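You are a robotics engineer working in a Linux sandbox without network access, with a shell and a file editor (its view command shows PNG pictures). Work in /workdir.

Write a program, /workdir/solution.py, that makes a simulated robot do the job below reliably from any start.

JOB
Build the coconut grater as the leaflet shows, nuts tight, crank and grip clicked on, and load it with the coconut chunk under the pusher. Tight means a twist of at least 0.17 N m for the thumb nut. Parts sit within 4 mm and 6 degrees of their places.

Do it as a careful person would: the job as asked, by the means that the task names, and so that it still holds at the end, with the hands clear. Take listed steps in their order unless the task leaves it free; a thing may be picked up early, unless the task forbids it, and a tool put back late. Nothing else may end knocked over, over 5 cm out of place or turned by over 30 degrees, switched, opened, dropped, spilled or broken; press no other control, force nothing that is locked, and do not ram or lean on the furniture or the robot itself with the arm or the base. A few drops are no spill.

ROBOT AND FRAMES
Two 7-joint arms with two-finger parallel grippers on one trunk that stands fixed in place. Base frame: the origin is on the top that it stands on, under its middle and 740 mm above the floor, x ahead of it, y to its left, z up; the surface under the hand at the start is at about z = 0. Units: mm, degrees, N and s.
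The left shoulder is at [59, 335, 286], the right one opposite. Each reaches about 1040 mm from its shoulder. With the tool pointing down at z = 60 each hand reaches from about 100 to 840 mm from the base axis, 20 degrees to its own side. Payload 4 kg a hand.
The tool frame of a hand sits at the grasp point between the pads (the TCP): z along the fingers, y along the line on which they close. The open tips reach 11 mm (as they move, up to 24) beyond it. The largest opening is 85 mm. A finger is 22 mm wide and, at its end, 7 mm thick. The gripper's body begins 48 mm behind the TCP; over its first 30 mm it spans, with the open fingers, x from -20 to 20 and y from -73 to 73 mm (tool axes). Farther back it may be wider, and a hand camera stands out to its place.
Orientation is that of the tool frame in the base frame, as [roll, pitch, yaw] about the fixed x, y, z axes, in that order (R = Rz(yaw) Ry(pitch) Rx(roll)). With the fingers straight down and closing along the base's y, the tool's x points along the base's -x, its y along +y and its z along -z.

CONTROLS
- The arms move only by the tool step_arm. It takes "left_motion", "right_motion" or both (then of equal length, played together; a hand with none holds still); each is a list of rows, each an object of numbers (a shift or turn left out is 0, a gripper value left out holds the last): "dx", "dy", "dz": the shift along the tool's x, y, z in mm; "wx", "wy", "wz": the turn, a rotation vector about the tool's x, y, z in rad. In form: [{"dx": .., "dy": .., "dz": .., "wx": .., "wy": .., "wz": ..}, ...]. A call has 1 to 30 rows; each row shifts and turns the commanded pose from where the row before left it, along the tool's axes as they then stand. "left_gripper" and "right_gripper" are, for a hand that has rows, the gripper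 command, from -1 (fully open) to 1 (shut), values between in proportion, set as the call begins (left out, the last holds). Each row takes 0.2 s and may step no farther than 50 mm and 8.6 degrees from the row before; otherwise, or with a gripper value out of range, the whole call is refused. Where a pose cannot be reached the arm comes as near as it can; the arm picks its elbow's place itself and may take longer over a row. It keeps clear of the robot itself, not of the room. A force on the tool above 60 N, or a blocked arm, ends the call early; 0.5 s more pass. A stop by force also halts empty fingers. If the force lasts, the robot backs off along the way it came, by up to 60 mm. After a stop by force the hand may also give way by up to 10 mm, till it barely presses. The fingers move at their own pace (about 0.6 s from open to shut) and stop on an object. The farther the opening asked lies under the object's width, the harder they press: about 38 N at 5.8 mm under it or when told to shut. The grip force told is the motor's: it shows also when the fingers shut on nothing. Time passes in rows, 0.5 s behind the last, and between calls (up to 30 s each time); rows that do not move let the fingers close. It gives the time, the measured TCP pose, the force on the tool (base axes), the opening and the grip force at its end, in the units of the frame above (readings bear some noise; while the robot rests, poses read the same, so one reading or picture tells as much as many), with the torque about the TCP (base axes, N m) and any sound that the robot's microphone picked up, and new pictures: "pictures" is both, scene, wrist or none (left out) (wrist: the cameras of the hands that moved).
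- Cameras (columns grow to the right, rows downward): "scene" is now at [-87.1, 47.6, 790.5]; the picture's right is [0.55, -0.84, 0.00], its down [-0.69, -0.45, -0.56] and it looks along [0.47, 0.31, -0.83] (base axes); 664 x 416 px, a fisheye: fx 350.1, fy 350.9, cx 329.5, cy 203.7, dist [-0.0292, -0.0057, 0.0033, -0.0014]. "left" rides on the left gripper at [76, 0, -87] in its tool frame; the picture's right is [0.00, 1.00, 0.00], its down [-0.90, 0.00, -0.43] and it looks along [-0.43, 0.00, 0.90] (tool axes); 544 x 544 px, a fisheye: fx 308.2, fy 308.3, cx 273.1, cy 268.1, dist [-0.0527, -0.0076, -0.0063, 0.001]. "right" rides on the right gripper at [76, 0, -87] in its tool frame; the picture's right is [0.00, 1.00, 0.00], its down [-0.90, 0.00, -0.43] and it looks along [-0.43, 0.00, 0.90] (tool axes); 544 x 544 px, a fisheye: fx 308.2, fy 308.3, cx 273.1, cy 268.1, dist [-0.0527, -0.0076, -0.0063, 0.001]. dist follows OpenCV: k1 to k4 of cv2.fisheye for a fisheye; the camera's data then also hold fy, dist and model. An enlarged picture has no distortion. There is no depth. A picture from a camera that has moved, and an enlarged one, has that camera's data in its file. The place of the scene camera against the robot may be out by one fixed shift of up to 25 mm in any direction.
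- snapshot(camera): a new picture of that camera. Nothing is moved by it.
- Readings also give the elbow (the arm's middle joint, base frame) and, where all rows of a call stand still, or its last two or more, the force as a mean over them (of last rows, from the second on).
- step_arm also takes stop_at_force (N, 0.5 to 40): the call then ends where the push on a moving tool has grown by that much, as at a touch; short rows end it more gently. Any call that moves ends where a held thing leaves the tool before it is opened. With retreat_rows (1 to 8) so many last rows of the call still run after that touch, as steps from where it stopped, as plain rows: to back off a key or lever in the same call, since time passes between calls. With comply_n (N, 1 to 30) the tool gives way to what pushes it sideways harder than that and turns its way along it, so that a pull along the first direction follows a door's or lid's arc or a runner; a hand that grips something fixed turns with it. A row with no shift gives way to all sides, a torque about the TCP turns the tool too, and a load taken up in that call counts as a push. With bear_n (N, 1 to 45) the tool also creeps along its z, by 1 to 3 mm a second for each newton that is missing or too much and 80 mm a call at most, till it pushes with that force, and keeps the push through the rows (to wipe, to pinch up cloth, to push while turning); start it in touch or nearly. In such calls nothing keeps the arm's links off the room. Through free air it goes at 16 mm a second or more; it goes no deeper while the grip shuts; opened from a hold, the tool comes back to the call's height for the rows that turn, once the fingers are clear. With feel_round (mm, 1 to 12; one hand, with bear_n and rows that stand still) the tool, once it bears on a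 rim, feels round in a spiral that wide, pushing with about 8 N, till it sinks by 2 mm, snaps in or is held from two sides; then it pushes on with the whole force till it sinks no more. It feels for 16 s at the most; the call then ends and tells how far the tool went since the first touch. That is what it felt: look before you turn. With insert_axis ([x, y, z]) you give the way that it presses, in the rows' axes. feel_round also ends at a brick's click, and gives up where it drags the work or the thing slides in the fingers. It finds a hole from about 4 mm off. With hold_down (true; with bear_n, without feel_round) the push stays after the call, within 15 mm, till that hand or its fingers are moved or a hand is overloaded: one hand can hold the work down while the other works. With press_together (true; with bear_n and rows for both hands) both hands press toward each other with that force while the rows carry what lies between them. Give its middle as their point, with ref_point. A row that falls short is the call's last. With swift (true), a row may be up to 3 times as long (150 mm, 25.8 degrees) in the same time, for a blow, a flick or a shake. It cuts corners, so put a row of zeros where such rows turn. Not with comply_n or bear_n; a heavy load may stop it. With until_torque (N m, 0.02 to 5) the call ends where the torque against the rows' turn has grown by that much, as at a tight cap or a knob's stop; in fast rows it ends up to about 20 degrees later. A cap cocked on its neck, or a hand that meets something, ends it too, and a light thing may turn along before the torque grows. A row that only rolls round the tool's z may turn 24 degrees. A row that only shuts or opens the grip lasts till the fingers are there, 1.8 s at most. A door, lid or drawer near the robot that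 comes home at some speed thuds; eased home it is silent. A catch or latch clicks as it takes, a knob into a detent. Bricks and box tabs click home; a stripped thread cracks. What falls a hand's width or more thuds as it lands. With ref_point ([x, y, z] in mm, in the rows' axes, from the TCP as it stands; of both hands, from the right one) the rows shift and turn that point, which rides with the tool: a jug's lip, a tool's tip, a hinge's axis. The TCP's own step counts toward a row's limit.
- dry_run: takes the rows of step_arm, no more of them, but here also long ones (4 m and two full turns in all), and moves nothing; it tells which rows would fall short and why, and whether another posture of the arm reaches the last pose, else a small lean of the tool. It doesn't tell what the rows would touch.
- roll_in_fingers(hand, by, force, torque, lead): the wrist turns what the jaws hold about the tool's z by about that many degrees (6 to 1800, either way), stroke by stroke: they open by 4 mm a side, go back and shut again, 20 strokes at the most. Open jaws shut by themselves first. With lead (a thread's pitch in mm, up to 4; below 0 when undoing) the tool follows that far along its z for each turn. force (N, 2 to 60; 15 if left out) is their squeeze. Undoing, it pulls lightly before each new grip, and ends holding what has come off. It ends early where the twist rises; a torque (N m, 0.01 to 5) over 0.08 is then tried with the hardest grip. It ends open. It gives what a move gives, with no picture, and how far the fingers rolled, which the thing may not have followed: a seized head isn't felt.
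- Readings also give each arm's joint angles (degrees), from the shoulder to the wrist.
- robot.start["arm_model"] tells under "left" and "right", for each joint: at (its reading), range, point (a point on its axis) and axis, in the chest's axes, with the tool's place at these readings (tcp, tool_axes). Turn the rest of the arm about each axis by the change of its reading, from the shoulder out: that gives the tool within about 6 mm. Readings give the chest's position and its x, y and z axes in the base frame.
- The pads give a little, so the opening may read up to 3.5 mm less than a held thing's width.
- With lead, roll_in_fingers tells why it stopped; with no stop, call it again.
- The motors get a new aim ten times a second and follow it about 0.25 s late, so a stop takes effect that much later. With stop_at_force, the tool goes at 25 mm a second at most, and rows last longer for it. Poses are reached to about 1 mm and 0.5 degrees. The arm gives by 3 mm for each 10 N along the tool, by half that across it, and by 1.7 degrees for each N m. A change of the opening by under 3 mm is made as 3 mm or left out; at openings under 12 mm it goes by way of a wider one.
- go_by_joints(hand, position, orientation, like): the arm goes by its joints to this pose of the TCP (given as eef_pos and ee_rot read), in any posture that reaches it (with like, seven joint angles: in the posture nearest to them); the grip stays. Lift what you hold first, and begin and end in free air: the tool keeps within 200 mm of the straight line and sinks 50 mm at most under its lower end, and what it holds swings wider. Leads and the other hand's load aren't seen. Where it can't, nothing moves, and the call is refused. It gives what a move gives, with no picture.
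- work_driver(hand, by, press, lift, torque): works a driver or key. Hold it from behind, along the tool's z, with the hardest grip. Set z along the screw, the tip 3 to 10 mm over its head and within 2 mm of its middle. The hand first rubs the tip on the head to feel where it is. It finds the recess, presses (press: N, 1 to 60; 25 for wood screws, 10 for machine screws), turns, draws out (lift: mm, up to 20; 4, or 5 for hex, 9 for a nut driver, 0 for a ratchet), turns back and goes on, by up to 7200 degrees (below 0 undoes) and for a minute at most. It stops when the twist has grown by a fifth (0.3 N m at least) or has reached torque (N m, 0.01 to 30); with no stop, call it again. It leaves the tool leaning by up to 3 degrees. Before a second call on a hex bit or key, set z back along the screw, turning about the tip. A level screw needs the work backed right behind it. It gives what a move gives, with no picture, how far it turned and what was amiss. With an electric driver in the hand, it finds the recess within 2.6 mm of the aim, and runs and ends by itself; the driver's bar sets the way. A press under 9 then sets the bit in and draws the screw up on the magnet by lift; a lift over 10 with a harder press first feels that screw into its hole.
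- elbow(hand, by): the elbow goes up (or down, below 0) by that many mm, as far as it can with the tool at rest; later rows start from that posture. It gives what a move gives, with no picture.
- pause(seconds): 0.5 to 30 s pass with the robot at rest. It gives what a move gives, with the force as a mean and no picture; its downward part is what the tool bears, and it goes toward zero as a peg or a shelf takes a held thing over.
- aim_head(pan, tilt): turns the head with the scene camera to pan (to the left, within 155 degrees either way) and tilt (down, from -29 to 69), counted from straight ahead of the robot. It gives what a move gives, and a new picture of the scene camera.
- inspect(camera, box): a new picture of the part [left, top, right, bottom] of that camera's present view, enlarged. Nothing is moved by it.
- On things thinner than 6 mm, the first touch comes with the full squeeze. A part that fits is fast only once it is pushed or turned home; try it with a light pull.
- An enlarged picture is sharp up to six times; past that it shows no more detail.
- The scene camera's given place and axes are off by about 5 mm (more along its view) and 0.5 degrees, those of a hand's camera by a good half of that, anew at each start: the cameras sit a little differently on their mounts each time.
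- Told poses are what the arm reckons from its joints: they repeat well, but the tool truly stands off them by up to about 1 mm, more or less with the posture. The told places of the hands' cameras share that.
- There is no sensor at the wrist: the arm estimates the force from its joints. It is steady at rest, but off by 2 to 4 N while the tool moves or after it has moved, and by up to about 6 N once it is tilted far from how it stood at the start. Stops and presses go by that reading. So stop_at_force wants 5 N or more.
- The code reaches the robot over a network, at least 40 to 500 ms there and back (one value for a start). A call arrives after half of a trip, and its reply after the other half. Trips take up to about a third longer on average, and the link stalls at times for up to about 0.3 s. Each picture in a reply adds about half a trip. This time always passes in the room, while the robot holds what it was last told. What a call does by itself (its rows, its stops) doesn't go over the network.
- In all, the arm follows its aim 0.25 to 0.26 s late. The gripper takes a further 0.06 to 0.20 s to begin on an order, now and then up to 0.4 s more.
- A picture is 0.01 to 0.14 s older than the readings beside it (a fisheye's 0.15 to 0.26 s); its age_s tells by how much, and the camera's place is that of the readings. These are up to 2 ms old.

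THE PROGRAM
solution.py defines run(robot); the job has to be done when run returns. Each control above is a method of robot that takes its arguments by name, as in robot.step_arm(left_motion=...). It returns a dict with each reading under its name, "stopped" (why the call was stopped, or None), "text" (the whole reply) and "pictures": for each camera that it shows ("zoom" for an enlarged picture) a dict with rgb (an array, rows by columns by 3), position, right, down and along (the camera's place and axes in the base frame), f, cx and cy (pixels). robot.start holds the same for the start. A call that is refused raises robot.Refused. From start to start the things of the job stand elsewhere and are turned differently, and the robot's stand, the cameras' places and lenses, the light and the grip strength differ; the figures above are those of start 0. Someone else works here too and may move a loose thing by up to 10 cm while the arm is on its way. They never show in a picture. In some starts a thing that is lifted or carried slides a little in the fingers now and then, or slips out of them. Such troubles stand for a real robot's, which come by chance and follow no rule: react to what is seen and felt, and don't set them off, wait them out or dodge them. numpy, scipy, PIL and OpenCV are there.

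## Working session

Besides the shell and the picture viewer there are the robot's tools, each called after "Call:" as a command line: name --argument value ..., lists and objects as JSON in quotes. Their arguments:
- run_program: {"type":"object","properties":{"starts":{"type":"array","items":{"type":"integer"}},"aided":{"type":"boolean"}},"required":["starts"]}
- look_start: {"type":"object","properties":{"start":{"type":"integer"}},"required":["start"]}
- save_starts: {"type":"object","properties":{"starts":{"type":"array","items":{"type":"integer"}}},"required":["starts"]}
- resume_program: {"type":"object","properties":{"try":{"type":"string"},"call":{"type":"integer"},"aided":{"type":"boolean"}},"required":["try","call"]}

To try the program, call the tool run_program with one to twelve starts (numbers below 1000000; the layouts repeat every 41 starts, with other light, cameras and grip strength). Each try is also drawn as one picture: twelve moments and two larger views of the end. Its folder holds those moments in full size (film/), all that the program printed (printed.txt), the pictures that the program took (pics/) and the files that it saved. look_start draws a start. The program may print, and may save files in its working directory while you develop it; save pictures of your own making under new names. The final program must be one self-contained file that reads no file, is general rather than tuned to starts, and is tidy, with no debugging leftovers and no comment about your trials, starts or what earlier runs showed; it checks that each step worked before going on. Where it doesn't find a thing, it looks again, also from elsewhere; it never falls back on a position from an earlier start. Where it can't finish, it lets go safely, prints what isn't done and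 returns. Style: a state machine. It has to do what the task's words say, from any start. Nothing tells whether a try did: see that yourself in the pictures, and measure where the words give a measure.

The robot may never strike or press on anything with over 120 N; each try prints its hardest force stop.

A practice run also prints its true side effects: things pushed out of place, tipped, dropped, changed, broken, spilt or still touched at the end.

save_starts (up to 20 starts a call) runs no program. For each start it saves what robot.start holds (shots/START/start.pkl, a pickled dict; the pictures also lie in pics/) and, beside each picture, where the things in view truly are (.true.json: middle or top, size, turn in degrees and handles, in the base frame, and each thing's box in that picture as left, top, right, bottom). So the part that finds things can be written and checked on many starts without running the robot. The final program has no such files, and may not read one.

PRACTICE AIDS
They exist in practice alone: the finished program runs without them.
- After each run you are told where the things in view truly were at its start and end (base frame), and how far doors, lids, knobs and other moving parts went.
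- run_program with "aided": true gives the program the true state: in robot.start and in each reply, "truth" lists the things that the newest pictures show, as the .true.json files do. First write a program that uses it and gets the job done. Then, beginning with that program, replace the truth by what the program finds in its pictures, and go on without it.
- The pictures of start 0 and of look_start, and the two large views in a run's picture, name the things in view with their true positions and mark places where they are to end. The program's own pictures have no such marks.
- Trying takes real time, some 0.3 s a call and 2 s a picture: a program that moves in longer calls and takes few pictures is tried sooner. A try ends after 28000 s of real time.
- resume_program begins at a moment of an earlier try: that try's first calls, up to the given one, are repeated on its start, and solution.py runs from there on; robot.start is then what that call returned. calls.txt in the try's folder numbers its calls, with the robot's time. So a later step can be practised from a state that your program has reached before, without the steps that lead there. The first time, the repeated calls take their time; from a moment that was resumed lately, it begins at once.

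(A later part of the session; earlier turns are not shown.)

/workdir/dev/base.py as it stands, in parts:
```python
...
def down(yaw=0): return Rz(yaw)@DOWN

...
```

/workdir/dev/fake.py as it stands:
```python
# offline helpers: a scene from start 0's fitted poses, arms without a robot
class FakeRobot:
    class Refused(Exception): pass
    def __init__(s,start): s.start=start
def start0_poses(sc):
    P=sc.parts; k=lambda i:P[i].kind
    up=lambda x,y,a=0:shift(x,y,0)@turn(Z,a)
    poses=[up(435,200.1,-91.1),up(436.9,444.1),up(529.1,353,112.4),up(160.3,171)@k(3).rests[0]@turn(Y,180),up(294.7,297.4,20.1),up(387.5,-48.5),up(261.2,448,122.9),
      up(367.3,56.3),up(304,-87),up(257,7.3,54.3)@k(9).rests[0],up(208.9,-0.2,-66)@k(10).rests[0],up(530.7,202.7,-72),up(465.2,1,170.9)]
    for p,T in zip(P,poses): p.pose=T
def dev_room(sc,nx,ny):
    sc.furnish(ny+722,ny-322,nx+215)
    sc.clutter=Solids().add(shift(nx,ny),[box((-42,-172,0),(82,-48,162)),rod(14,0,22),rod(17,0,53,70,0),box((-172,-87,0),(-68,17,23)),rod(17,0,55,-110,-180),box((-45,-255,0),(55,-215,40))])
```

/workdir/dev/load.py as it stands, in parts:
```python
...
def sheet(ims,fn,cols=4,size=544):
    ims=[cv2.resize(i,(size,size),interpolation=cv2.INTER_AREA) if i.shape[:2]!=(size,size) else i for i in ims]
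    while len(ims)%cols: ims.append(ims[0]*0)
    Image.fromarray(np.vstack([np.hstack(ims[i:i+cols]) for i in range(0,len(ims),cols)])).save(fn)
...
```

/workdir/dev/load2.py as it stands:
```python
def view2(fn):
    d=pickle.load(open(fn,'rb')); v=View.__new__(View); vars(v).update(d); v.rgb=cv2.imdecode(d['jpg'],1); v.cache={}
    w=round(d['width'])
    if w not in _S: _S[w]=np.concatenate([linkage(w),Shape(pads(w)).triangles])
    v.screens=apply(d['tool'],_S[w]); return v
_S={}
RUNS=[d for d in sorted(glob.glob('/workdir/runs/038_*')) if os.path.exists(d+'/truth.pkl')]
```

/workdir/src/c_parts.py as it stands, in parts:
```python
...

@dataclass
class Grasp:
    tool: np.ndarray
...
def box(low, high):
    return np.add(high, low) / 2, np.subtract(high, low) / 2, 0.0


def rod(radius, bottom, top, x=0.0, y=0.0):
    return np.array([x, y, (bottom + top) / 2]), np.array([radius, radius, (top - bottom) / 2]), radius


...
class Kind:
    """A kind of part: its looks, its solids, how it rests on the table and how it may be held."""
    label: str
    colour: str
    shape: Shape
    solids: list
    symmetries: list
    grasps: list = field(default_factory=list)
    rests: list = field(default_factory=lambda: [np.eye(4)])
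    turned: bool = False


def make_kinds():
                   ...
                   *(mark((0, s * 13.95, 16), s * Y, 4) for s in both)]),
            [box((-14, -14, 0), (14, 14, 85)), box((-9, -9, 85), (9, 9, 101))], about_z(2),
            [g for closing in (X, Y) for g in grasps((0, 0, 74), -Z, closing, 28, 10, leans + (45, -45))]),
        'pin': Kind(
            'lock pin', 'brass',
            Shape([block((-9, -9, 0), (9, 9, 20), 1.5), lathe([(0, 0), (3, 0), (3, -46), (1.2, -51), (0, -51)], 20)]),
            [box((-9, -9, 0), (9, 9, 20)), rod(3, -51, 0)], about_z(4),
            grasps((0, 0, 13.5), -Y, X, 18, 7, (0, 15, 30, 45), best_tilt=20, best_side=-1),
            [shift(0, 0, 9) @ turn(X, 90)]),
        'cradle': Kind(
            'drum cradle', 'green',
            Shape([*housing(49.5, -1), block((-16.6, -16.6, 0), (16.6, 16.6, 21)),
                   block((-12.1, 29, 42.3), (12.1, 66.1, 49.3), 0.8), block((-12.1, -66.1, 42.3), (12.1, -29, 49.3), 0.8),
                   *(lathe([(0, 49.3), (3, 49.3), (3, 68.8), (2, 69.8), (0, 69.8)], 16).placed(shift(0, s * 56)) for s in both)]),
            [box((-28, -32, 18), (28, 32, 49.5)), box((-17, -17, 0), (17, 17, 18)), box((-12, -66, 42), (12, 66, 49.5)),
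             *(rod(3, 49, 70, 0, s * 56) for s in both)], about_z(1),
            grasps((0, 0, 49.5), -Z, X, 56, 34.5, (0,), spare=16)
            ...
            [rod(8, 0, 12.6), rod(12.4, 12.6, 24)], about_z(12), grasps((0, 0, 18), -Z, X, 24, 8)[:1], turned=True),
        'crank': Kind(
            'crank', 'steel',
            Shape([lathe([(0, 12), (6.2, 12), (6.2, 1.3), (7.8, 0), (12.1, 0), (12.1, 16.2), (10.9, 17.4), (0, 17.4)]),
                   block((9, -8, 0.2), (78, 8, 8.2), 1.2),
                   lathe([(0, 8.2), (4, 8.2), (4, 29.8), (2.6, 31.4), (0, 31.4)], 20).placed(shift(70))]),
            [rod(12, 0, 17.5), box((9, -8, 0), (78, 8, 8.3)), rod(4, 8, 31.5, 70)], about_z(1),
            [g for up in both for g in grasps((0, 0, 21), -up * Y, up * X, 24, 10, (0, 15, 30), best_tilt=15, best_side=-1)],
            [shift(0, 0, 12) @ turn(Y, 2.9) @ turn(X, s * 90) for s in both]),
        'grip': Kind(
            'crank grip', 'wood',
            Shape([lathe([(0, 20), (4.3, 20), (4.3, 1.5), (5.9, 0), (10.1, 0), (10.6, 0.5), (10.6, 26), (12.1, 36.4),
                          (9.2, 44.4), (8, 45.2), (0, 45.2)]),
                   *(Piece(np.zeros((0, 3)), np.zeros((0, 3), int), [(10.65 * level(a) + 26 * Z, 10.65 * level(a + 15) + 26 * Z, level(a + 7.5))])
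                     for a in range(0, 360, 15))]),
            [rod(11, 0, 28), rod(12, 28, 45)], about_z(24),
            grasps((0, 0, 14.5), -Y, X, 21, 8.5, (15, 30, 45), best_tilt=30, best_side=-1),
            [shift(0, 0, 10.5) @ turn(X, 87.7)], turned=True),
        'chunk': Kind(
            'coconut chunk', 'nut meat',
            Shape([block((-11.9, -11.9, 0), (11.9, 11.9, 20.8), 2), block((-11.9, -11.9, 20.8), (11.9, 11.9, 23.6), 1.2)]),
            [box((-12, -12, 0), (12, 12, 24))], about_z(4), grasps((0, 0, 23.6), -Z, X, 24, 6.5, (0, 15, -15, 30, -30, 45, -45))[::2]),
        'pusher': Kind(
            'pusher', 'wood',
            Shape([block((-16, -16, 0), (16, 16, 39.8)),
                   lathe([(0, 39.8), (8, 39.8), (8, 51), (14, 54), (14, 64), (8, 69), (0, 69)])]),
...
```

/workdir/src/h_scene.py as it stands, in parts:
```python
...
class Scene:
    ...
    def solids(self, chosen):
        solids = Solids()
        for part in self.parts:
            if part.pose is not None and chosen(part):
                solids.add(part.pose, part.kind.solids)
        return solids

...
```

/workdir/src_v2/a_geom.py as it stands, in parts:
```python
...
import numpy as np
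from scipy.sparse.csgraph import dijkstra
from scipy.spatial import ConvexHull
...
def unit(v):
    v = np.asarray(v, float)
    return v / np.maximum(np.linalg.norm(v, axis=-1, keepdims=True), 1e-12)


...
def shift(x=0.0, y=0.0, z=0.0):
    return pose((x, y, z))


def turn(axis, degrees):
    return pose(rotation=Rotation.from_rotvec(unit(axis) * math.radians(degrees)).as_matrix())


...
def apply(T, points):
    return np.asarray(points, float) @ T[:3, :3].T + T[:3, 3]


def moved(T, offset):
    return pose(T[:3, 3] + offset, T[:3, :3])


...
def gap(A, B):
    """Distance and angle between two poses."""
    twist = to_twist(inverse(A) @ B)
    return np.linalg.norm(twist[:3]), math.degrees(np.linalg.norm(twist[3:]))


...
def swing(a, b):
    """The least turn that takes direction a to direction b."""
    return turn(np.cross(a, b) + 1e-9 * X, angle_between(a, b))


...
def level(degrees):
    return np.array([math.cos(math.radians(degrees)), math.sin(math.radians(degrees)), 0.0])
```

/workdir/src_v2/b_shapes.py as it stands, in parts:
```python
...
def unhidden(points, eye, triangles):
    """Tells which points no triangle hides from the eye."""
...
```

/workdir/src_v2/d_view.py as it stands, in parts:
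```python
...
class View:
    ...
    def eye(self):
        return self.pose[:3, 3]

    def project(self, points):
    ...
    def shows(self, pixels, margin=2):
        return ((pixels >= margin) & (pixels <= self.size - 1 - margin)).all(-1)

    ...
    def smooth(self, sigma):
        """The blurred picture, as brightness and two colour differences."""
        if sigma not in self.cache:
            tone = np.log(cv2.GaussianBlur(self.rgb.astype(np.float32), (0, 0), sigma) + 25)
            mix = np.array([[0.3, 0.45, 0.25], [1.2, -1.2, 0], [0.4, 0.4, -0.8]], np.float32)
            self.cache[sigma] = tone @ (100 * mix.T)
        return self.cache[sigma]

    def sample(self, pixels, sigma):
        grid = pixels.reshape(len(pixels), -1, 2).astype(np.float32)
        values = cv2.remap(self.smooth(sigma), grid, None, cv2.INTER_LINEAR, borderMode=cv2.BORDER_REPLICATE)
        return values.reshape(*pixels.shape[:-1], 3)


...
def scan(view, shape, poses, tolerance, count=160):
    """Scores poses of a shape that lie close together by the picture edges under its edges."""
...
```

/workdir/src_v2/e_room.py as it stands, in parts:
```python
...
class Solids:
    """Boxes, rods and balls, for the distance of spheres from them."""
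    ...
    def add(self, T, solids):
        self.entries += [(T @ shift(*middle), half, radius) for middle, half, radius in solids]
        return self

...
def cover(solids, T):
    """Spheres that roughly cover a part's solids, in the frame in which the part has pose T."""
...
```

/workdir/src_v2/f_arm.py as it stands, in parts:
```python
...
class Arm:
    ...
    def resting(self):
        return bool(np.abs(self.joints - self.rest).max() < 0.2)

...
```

View /workdir/pics/a.jpg

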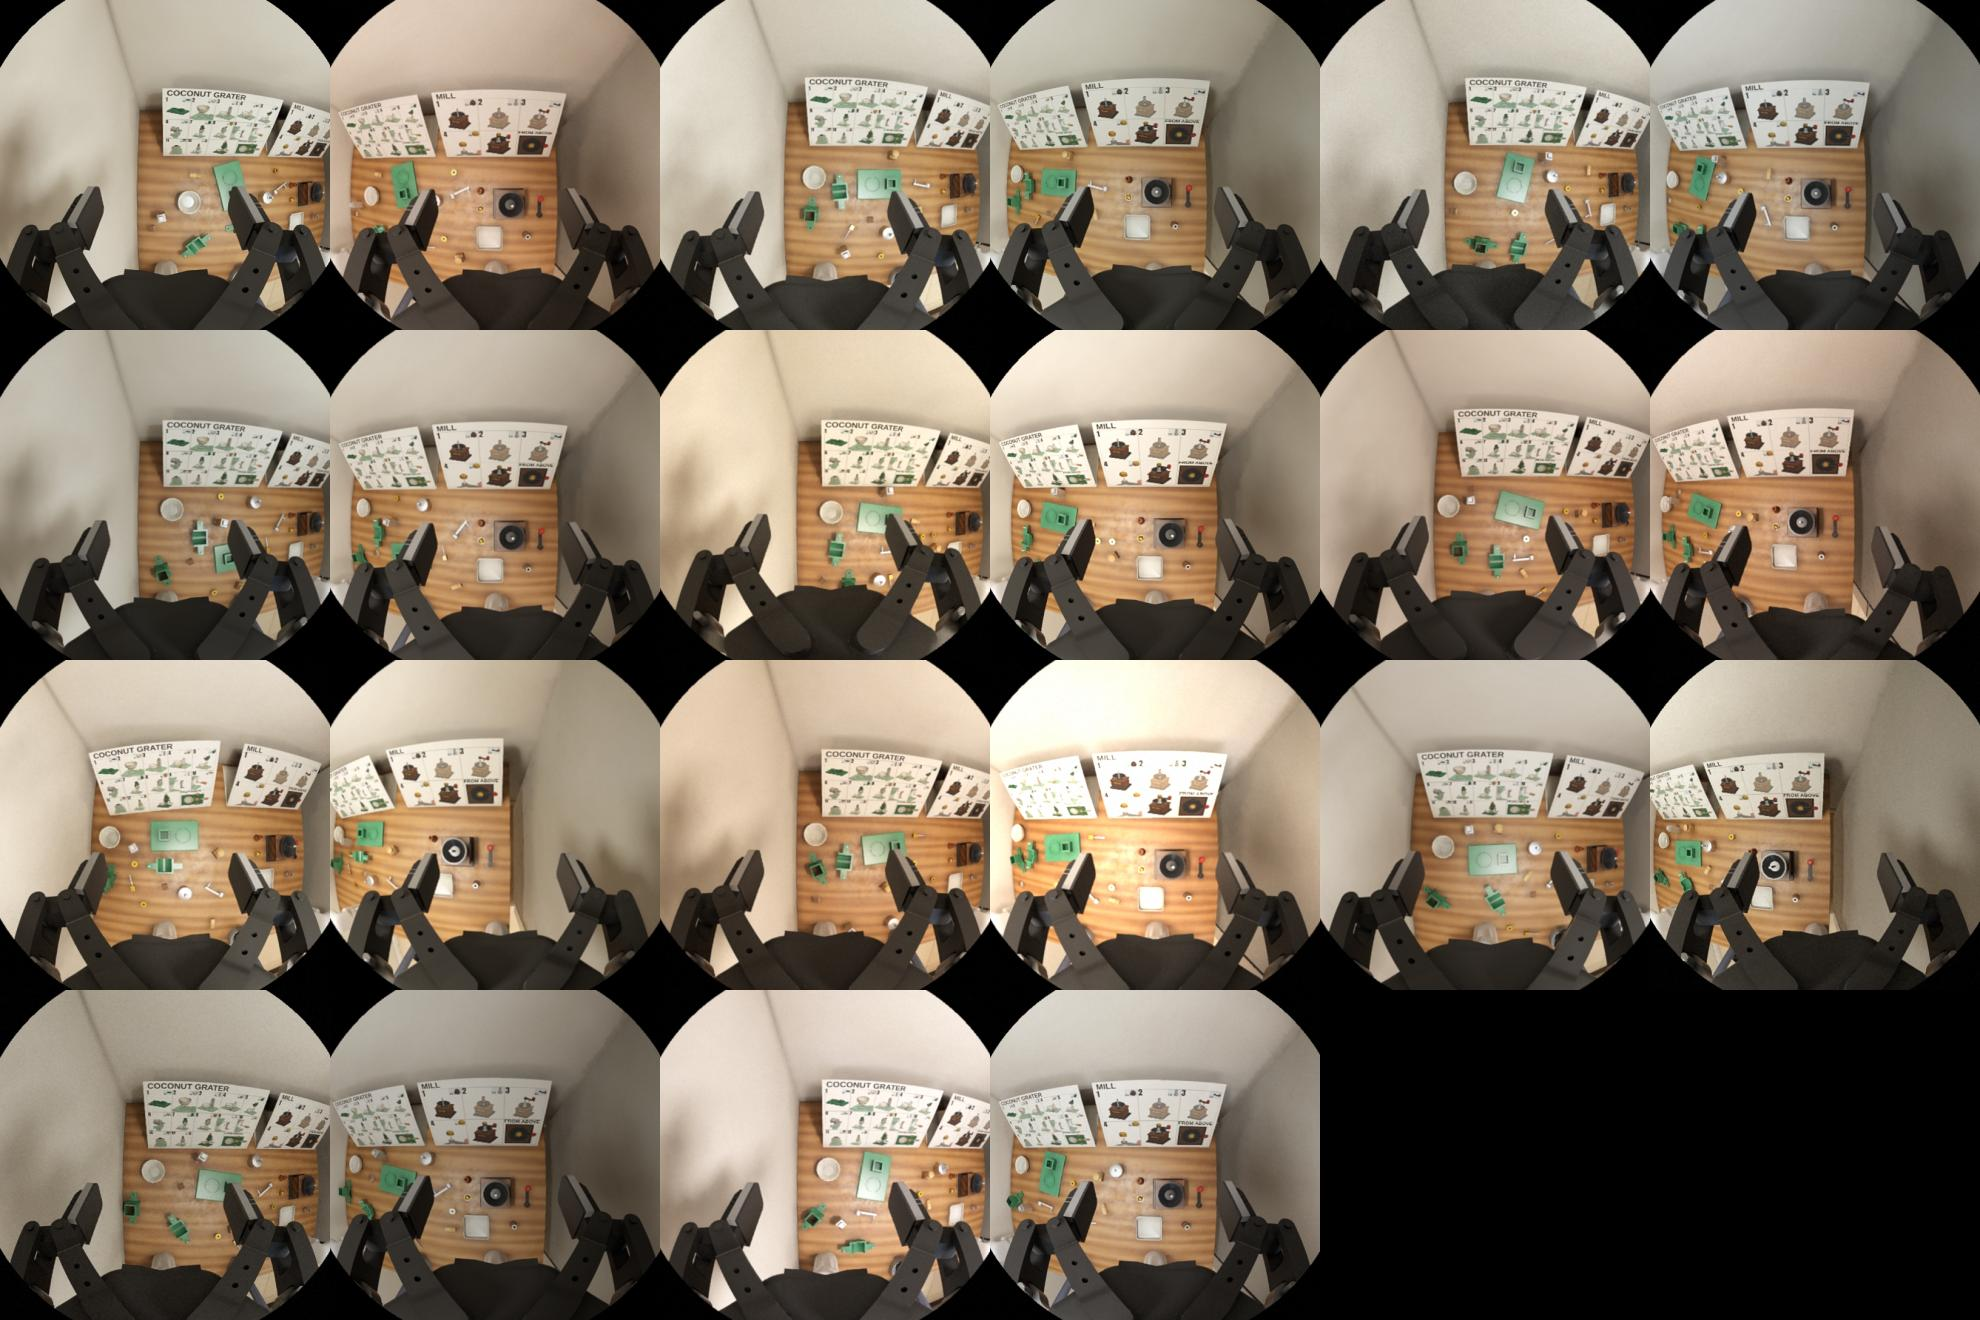

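```bash
cd /workdir; cat > dev/t19.py <<'E'
exec(open('/workdir/dev/load.py').read()); exec(open('/workdir/dev/load2.py').read())
def wood_tone(v):
    g=np.stack(np.meshgrid(np.arange(120,480,12.),np.arange(-360,420,12.),[0]),-1).reshape(-1,3)
    px=v.project(g); k=v.shows(px,30)&(np.linalg.norm(px-v.centre,axis=1)<250)&unhidden(g,v.eye,v.screens)
    return np.median(v.sample(px[k],0.9),0)
ims=[]
for d in [RUNS[i] for i in map(int,sys.argv[1].split(','))]:
  for f in sys.argv[2].split(','):
    v=view2(f'{d}/{f}.pkl'); w=wood_tone(v); t=v.smooth(0.9); print(d[-7:],f,w)
    rel=t[...,2]/w[2]
    a=cv2.applyColorMap(np.clip(rel*128,0,255).astype(np.uint8),cv2.COLORMAP_TURBO)[...,::-1]
    b=cv2.applyColorMap(np.clip((t[...,1]-w[1])*3+128,0,255).astype(np.uint8),cv2.COLORMAP_TURBO)[...,::-1]
    ims+=[v.rgb,a,b]
sheet(ims,'pics/a.jpg',6,330)
E
python3 dev/t19.py 0,4,6,7 W_rest_left,W_rest_right,W2,W6
```

```text
_start1 W_rest_left [509.38  24.89  30.61]
_start1 W_rest_right [510.63  29.32  32.02]
_start1 W2 [505.66  27.27  34.86]
_start1 W6 [510.82  31.36  35.94]
start21 W_rest_left [514.26  30.73  35.56]
start21 W_rest_right [518.    24.68  29.33]
start21 W2 [507.51  32.13  40.21]
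start21 W6 [516.34  29.69  36.66]
start25 W_rest_left [517.23  25.59  32.04]
start25 W_rest_right [517.39  26.39  34.13]
start25 W2 [511.06  26.8   34.84]
start25 W6 [496.21  32.29  39.84]
start26 W_rest_left [510.45  34.06  37.94]
start26 W_rest_right [536.22  17.95  29.12]
start26 W2 [505.4   36.08  42.12]
start26 W6 [530.54  31.55  38.94]
```

View /workdir/pics/a.jpg

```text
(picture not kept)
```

```bash
cd /workdir; cat > src/h2_survey.py <<'E'
# ----------------------------------------------------------------------------
# Reading the table from wide pictures: its edges, and what stands on it.
# ----------------------------------------------------------------------------

CELL = 3.0
GRID = np.stack(np.meshgrid(np.arange(-45, 780, CELL), np.arange(-720, 780, CELL), [0.0], indexing='ij'), -1)[:, :, 0]


def disc(radius):
    return cv2.getStructuringElement(cv2.MORPH_ELLIPSE, (2 * round(radius) + 1,) * 2)


def shadow(view, bodies):
    """The pixels that convex bodies, each given by its corners, cover."""
    mask = np.zeros(view.rgb.shape[:2], np.uint8)
    for corners in bodies:
        cv2.fillConvexPoly(mask, cv2.convexHull(np.clip(view.project(corners), -2000, 2000).round().astype(np.int32)), 1)
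    return mask


class Overview:
    """A wide picture, sorted into bare wood, things, and what cannot be seen."""

    def __init__(self, view):
        self.view = view
        blind = cv2.dilate(shadow(view, view.screens), disc(9))
        columns, rows = np.meshgrid(*(np.arange(n) for n in view.size))
        self.seen = (blind == 0) & (np.hypot(columns - view.centre[0], rows - view.centre[1]) < 0.85 * view.focal[0])
        tone = view.smooth(0.9)
        middle = GRID[55:175:4, 120:380:4].reshape(-1, 3)
        wood = np.median(view.sample(view.project(middle[self.at(self.seen, middle)]), 0.9), 0)
        gx, gy = (cv2.Sobel(tone, cv2.CV_32F, *order, scale=0.25) for order in ((1, 0), (0, 1)))
        self.slope = np.sqrt((gx ** 2 + gy ** 2).sum(2)) * self.seen
        self.warmth = tone[..., 2] / wood[2]
        self.wooden = self.seen & (self.warmth > 0.72) & (np.abs(tone[..., 1] - wood[1]) < 25) & (tone[..., 0] > wood[0] - 75)
        self.foreign = self.seen & ((self.warmth < 0.35) | (tone[..., 1] < wood[1] - 35))

    def at(self, image, points):
        """The image's values where these points appear, and zero beyond its border."""
        pixels = self.view.project(points).round().astype(int)
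        u, v = np.moveaxis(np.clip(pixels, 0, self.view.size - 1), -1, 0)
        return image[v, u] * self.view.shows(pixels)


def table_edges(overviews):
    """The y of the table's left and right edge, and for each y between them the x at which the leaflets stand."""
    wooden = np.any([o.at(o.wooden, GRID) for o in overviews], 0)
    wooden = cv2.morphologyEx(wooden.astype(np.uint8), cv2.MORPH_OPEN, disc(2))
    _, labels, stats, _ = cv2.connectedComponentsWithStats(wooden)
    wooden = labels == 1 + stats[1:, cv2.CC_STAT_AREA].argmax()
    xs, ys = GRID[:, 0, 0], GRID[0, :, 1]
    columns = np.flatnonzero(wooden[(xs > 150) & (xs < 480)].mean(0) > 0.25)
    columns = np.arange(columns[0], columns[-1] + 1)
    fronts = median_filter((wooden * xs[:, None]).max(0)[columns], 71, mode='reflect')
    return ys[columns], np.minimum(fronts, np.median(fronts) + 40)
E
sed -i 's/^from scipy.sparse.csgraph import dijkstra/from scipy.ndimage import binary_fill_holes, median_filter\nfrom scipy.sparse.csgraph import dijkstra/' src/a_geom.py
cat > dev/t20.py <<'E'
exec(open('/workdir/dev/load.py').read()); exec(open('/workdir/dev/load2.py').read())
ims=[]
for d in RUNS:
    t=time.time(); ov=[Overview(view2(f'{d}/W_rest_{h}.pkl')) for h in('left','right')]
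    ys,fr=table_edges(ov); tr=pickle.load(open(d+'/truth.pkl','rb')); nx,ny=next(t['centre'][:2] for t in tr if t['name']=='brass top nut')
    print(d[-7:],ys[-1]-ny,ys[0]-ny,(fr[::30]-nx).round(),'%.1fs'%(time.time()-t))
E
python3 dev/t20.py
```

```text
_start1 723.0 -324.0 [210. 210. 210. 210. 207. 207. 210. 210. 210. 207. 207. 250.] 0.1s
start12 718.0 -344.0 [241. 211. 208. 208. 208. 208. 208. 208. 208. 205. 205. 248.] 0.1s
start14 718.0 -323.0 [211. 211. 208. 208. 208. 208. 208. 208. 205. 205. 205. 248.] 0.1s
start19 714.0 -318.0 [207. 207. 207. 207. 207. 207. 207. 207. 207. 207. 207. 247.] 0.1s
start21 717.0 -309.0 [216. 216. 216. 216. 213. 213. 213. 210. 210. 210. 210. 253.] 0.1s
start22 716.0 -349.0 [235. 208. 208. 208. 208. 208. 205. 202. 202. 199. 199. 248.] 0.1s
start25 637.0 -368.0 [248. 208. 208. 208. 208. 208. 208. 202. 193. 184. 175. 169.] 0.1s
start26 714.0 -303.0 [207. 207. 207. 207. 207. 207. 210. 207. 207. 207. 210. 247.] 0.1s
start27 646.0 -365.0 [247. 207. 207. 204. 204. 204. 207. 207. 207. 207. 207. 207.] 0.1s
_start4 715.0 -332.0 [210. 210. 210. 210. 210. 210. 210. 210. 210. 210. 213. 250.] 0.1s
_start9 714.0 -318.0 [210. 210. 210. 210. 210. 210. 210. 210. 210. 207. 210. 250.] 0.1s
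```

```bash
cd /workdir; cat > dev/t21.py <<'E'
exec(open('/workdir/dev/load.py').read()); exec(open('/workdir/dev/load2.py').read())
ims=[]
for d in (RUNS[1],RUNS[6],RUNS[8]):
    ov=[Overview(view2(f'{d}/W_rest_{h}.pkl')) for h in('left','right')]
    row=[]
    for o in ov:
        im=np.stack([o.at(o.view.rgb[...,k],GRID) for k in range(3)],-1).astype(np.uint8); w=o.at(o.wooden,GRID); s=o.at(o.seen,GRID)
        e=cv2.morphologyEx(w.astype(np.uint8),cv2.MORPH_GRADIENT,np.ones((2,2),np.uint8))>0; im[e]=(0,0,255); im[~s]//=2
        row.append(im[::-1,::-1])
    ims.append(np.hstack(row))
Image.fromarray(np.vstack(ims)).save('pics/a.jpg',quality=90)
E
python3 dev/t21.py
```

```text
(no output)
```

View /workdir/pics/a.jpg

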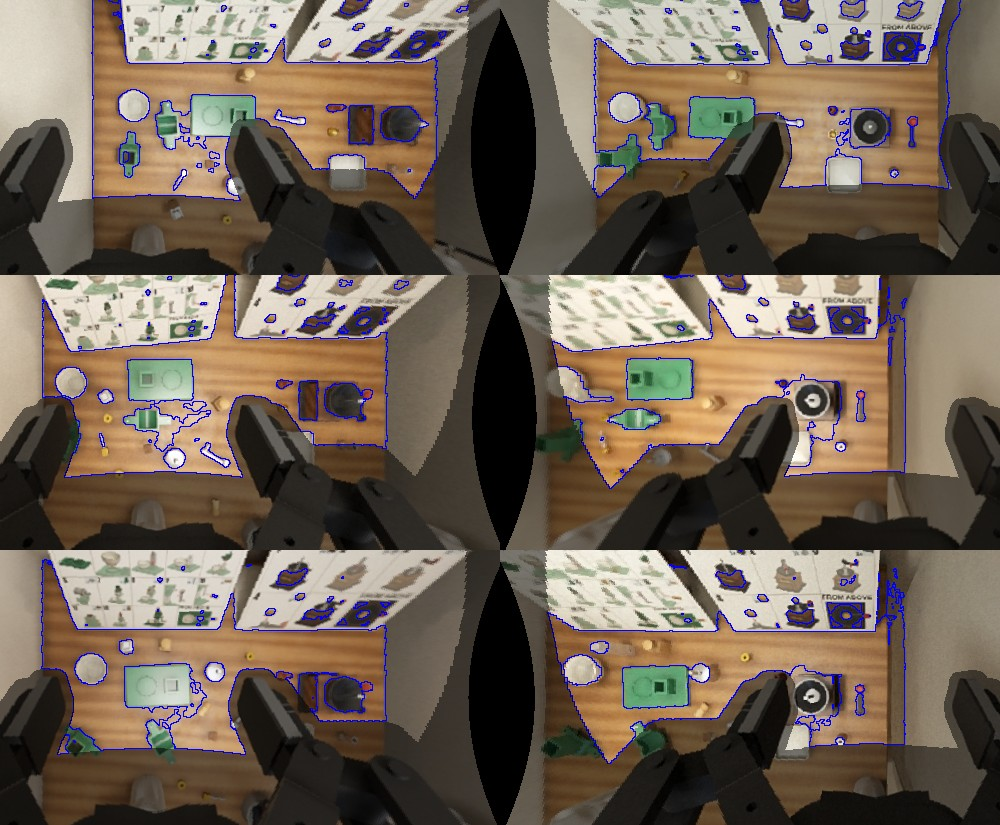

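```bash
cd /workdir; python3 - <<'E'
s=open('src/h2_survey.py').read()
a=s.index('def table_edges')
s=s[:a]+'''def table_edges(overviews):
    """The ys from the table's right edge to its left, and for each the x at which the leaflets stand."""
    xs, ys = GRID[:, 0, 0], GRID[0, :, 1]
    seen, wooden = (np.array([o.at(getattr(o, layer), GRID) for o in overviews]) for layer in ('seen', 'wooden'))
    top = cv2.morphologyEx(wooden.any(0).astype(np.uint8), cv2.MORPH_OPEN, disc(2))
    _, labels, stats, _ = cv2.connectedComponentsWithStats(top)
    top = labels == 1 + stats[1:, cv2.CC_STAT_AREA].argmax()
    agreed = top & (wooden == seen).all(0)
    columns = np.flatnonzero(agreed[xs < 540].sum(0) > 20)
    columns = np.arange(columns[0], columns[-1] + 1)
    fronts = median_filter((top * xs[:, None]).max(0)[columns], 71, mode='reflect')
    return ys[columns], np.minimum(fronts, np.median(fronts) + 30)
'''
open('src/h2_survey.py','w').write(s)
E
python3 dev/t20.py
cat > dev/t22.py <<'E'
exec(open('/workdir/dev/load.py').read()); exec(open('/workdir/dev/load2.py').read())
rows={}
for d in RUNS:
    tr=pickle.load(open(d+'/truth.pkl','rb'))
    for f in sorted(glob.glob(d+'/W?.pkl')):
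        o=Overview(view2(f)); v=o.view
        free=np.ones(GRID.shape[:2],bool)
        nx,ny=next(t['centre'][:2] for t in tr if t['name']=='brass top nut')
        free&=(GRID[...,0]>130)&(GRID[...,0]<nx+170)&(GRID[...,1]<ny+700)&(GRID[...,1]>ny-300)
        for t in tr:
            c=np.array(t['centre']); r=max(t['size'][:2] if not t['tilt'] else t['size'])*0.75
            p=v.eye+(c-v.eye)*v.eye[2]/(v.eye[2]-c[2]); dist=np.linalg.norm(GRID-p,axis=-1)
            if max(t['size'])<200: free&=dist>r+15+t['size'][2]*0.4
            if np.linalg.norm(c[:2]-v.eye[:2])<260 and o.at(o.seen,c) and max(t['size'])<200:
                s=o.at(o.slope,GRID[dist<r+3]); rows.setdefault(t['name'],[]).append(np.sort(s)[-20])
        s=o.at(o.slope,GRID[free&(np.linalg.norm(GRID[...,:2]-v.eye[:2],axis=-1)<260)]); s=s[s>0]
        rows.setdefault('bg50',[]).append(np.median(s));rows.setdefault('bg99',[]).append(np.percentile(s,99)); 
for k,r in rows.items(): print(f'{k:20s}',len(r),np.percentile(r,[0,5,25,50,95,100]).round(1))
E
python3 dev/t22.py
```

```text
_start1 714.0 -324.0 [210. 210. 210. 210. 207. 207. 210. 210. 210. 207. 207. 240.] 0.2s
start12 715.0 -332.0 [211. 211. 208. 208. 208. 208. 208. 208. 208. 205. 205. 238.] 0.1s
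start14 709.0 -323.0 [211. 211. 208. 208. 208. 208. 208. 208. 205. 205. 205. 238.] 0.3s
start19 714.0 -318.0 [207. 207. 207. 207. 207. 207. 207. 207. 207. 207. 207. 237.] 0.2s
start21 714.0 -312.0 [216. 216. 216. 216. 213. 213. 213. 210. 210. 210. 210. 243.] 0.2s
start22 716.0 -349.0 [235. 208. 208. 208. 208. 208. 205. 202. 202. 199. 199. 238.] 0.2s
start25 718.0 -317.0 [208. 208. 205. 208. 208. 208. 205. 196. 187. 178. 175. 229.] 0.2s
start26 714.0 -318.0 [207. 207. 207. 207. 207. 207. 210. 207. 207. 207. 210. 237.] 0.2s
start27 718.0 -338.0 [228. 207. 207. 204. 204. 207. 207. 207. 207. 207. 207. 237.] 0.2s
_start4 715.0 -332.0 [210. 210. 210. 210. 210. 210. 210. 210. 210. 210. 213. 240.] 0.2s
_start9 714.0 -318.0 [210. 210. 210. 210. 210. 210. 210. 210. 210. 207. 210. 240.] 0.2s
white catch bowl     17 [50.  50.3 54.6 57.4 63.6 64.8]
square post          25 [20.4 23.7 30.5 33.  41.5 41.8]
drum cradle          34 [43.8 44.2 46.5 52.2 72.4 75.2]
coconut chunk        30 [12.6 13.1 14.3 17.6 28.4 34.4]
bg50                 88 [1.9 2.  2.3 2.6 3.1 3.9]
bg99                 88 [ 4.5  5.4  5.9  6.4  8.4 38.8]
green grater base    32 [37.9 40.9 47.5 54.8 71.7 78.7]
crank grip           34 [13.3 14.8 16.6 20.3 26.5 28.5]
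grater drum          30 [23.4 27.6 40.7 42.3 53.6 58. ]
feed hood            23 [48.4 55.3 59.4 61.9 70.6 74.9]
thumb nut            67 [22.6 26.1 30.1 33.4 41.6 47.4]
grater crank         39 [32.8 35.2 39.7 42.6 53.8 54.9]
lock pin             30 [23.  25.9 31.3 34.4 44.3 49.8]
wooden pusher        32 [13.  14.5 20.3 24.5 30.8 31. ]
rusty cone           29 [33.4 36.9 41.4 45.6 69.7 74.4]
brass top nut        40 [30.2 31.8 33.9 37.2 45.1 45.6]
scrap tin            44 [29.9 31.9 35.7 38.4 47.8 51.1]
pimento mill         33 [51.4 52.7 55.6 59.  85.5 87. ]
mill crank           18 [39.7 41.  42.6 44.1 46.8 48. ]
new cone             22 [27.7 38.  41.5 44.2 52.5 63.4]
```

```bash
cd /workdir; cat >> src/h2_survey.py <<'E'


def blobs(overview, area, known):
    """Groups of table points at which the picture shows something other than the known bodies."""
    noise = max(np.median(overview.slope[overview.wooden]), 2.2)
    hidden = cv2.dilate(shadow(overview.view, known), disc(4)) > 0
    slope = overview.at(overview.slope * ~hidden, GRID) * area
    mask = (slope > 2.9 * noise) | (overview.at(overview.foreign & ~hidden, GRID) & area)
    mask = binary_fill_holes(cv2.morphologyEx(mask.astype(np.uint8), cv2.MORPH_CLOSE, disc(2)))
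    count, labels = cv2.connectedComponents(cv2.morphologyEx(mask.astype(np.uint8), cv2.MORPH_OPEN, disc(1)))
    return [GRID[labels == k] for k in range(1, count) if (slope[labels == k] > 4 * noise).sum() >= 8]


def placements(view, kind, rest, blob):
    """The best few poses of a kind of part, resting that way, to account for a blob."""
    shape = kind.shape
    height = apply(rest, shape.middle)[2]
    pitch = 2 * CELL if shape.radius > 60 else CELL
    corners = apply(rest, shape.corners)
    lever = np.linalg.norm(corners[:, :2], axis=1).max()
    cells = np.unique(np.round(np.concatenate([blob + 6 * level(a) for a in range(0, 360, 90)]) / pitch), axis=0) * pitch
    spots = (view.eye + (cells - view.eye) * (1 - height / view.eye[2])) * (1, 1, 0)
    spots = spots[np.argsort(np.roll(np.linalg.norm(spots - spots.mean(0), axis=1).argsort().argsort() + len(spots) // 2, 0) % len(spots))]
    period = 360 / len(kind.symmetries) if abs(rest[2, 2]) > 0.99 else 360
    yaws = [0] if kind.turned and period < 360 else np.linspace(0, period, math.ceil(math.radians(period) * lever / pitch), endpoint=False)
    best = []
    for yaw in yaws:
        poses = np.tile(turn(Z, yaw) @ rest, (len(spots), 1, 1))
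        poses[:, :3, 3] += spots
        merit = scan(view, shape, poses, 0.55 * pitch, 120)
        best.append((merit.max(), poses[merit.argmax()]))
    chosen = []
    for merit, T in sorted(best, key=lambda entry: -entry[0]):
        if len(chosen) < 3 and all(gap(T, other)[0] > 8 or gap(T, other)[1] > 25 for other in chosen):
            chosen.append(T)
    return chosen
E
python3 - <<'E'
s=open('/workdir/src/c_parts.py').read()
s=s.replace("[shift(0, 0, 9) @ turn(X, 90)]","[Y, Z]").replace("[shift(0, 0, 12) @ turn(Y, 2.9) @ turn(X, s * 90) for s in both]","[-Y, Y, -Z]").replace("[shift(0, 0, 10.5) @ turn(X, 87.7)]","[-Y, -Z]")
s=s.replace("[Y, Z]","[-Y, Z]")
s=s.replace("""    rests: list = field(default_factory=lambda: [np.eye(4)])
    turned: bool = False
""","""    downs: list = field(default_factory=lambda: [-Z])
    turned: bool = False

    def __post_init__(self):
        self.rests = [resting(self.shape, down) for down in self.downs]
""")
s=s.replace('''@dataclass
class Kind:''','''def resting(shape, down):
    """The pose, centred on the origin, in which a shape lies on the table with about that side down."""
    planes = ConvexHull(shape.corners).equations
    plane = planes[(planes[:, :3] @ unit(down)).argmax()]
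    T = shift(0, 0, -plane[3]) @ swing(plane[:3], -Z)
    return moved(T, -apply(T, shape.middle) * (1, 1, 0))


@dataclass
class Kind:''')
open('/workdir/src/c_parts.py','w').write(s)
E
cat > dev/t23.py <<'E'
exec(open('/workdir/dev/load.py').read()); exec(open('/workdir/dev/load2.py').read()); exec(open('/workdir/dev/fake.py').read())
def hulls(solids): 
    out=[]
    for T,h,r in solids.entries:
        out.append(apply(T,[(r*math.cos(a),r*math.sin(a),z) for a in np.linspace(0,6.28,12) for z in(-h[2],h[2])] if r else [h*np.array(c) for c in np.array(np.meshgrid(*[(-1,1)]*3)).reshape(3,-1).T]))
    return out
STAND=hulls(Solids().add(np.eye(4),[rod(52,0,25),rod(30,0,400),box((-20,-30,0),(70,30,110)),*(rod(r,b,t,60,y) for y in(330,-330) for r,b,t in((48,0,230),(56,230,340)))]))
def area_of(d):
    ys,fr=table_edges([Overview(view2(f'{d}/W_rest_{h}.pkl')) for h in('left','right')])
    return (GRID[...,1]>ys[0]+25)&(GRID[...,1]<ys[-1]-8)&(GRID[...,0]<np.interp(GRID[...,1],ys,fr)-8)&(GRID[...,0]>-20)
if __name__=='__main__':
  ims=[]
  for d in [RUNS[i] for i in map(int,sys.argv[1].split(','))]:
    area=area_of(d)
    for f in sorted(glob.glob(d+'/W?.pkl')):
        o=Overview(view2(f)); B=blobs(o,area,STAND); im=o.view.rgb.copy()
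        for b in B:
            m=np.zeros(im.shape[:2],np.uint8); p=o.view.project(b).round().astype(int).clip(0,543); m[p[:,1],p[:,0]]=1; m=cv2.dilate(m,disc(1))
            cv2.drawContours(im,cv2.findContours(m,cv2.RETR_EXTERNAL,cv2.CHAIN_APPROX_NONE)[0],-1,(0,0,255),1)
        ims.append(im[:380])
  Image.fromarray(np.vstack([np.hstack(ims[i:i+4]) for i in range(0,len(ims),4)])).resize((1800,315*len(ims)//4)).save('pics/a.jpg',quality=88)
E
python3 dev/t23.py 4,7
```

```text
(no output)
```

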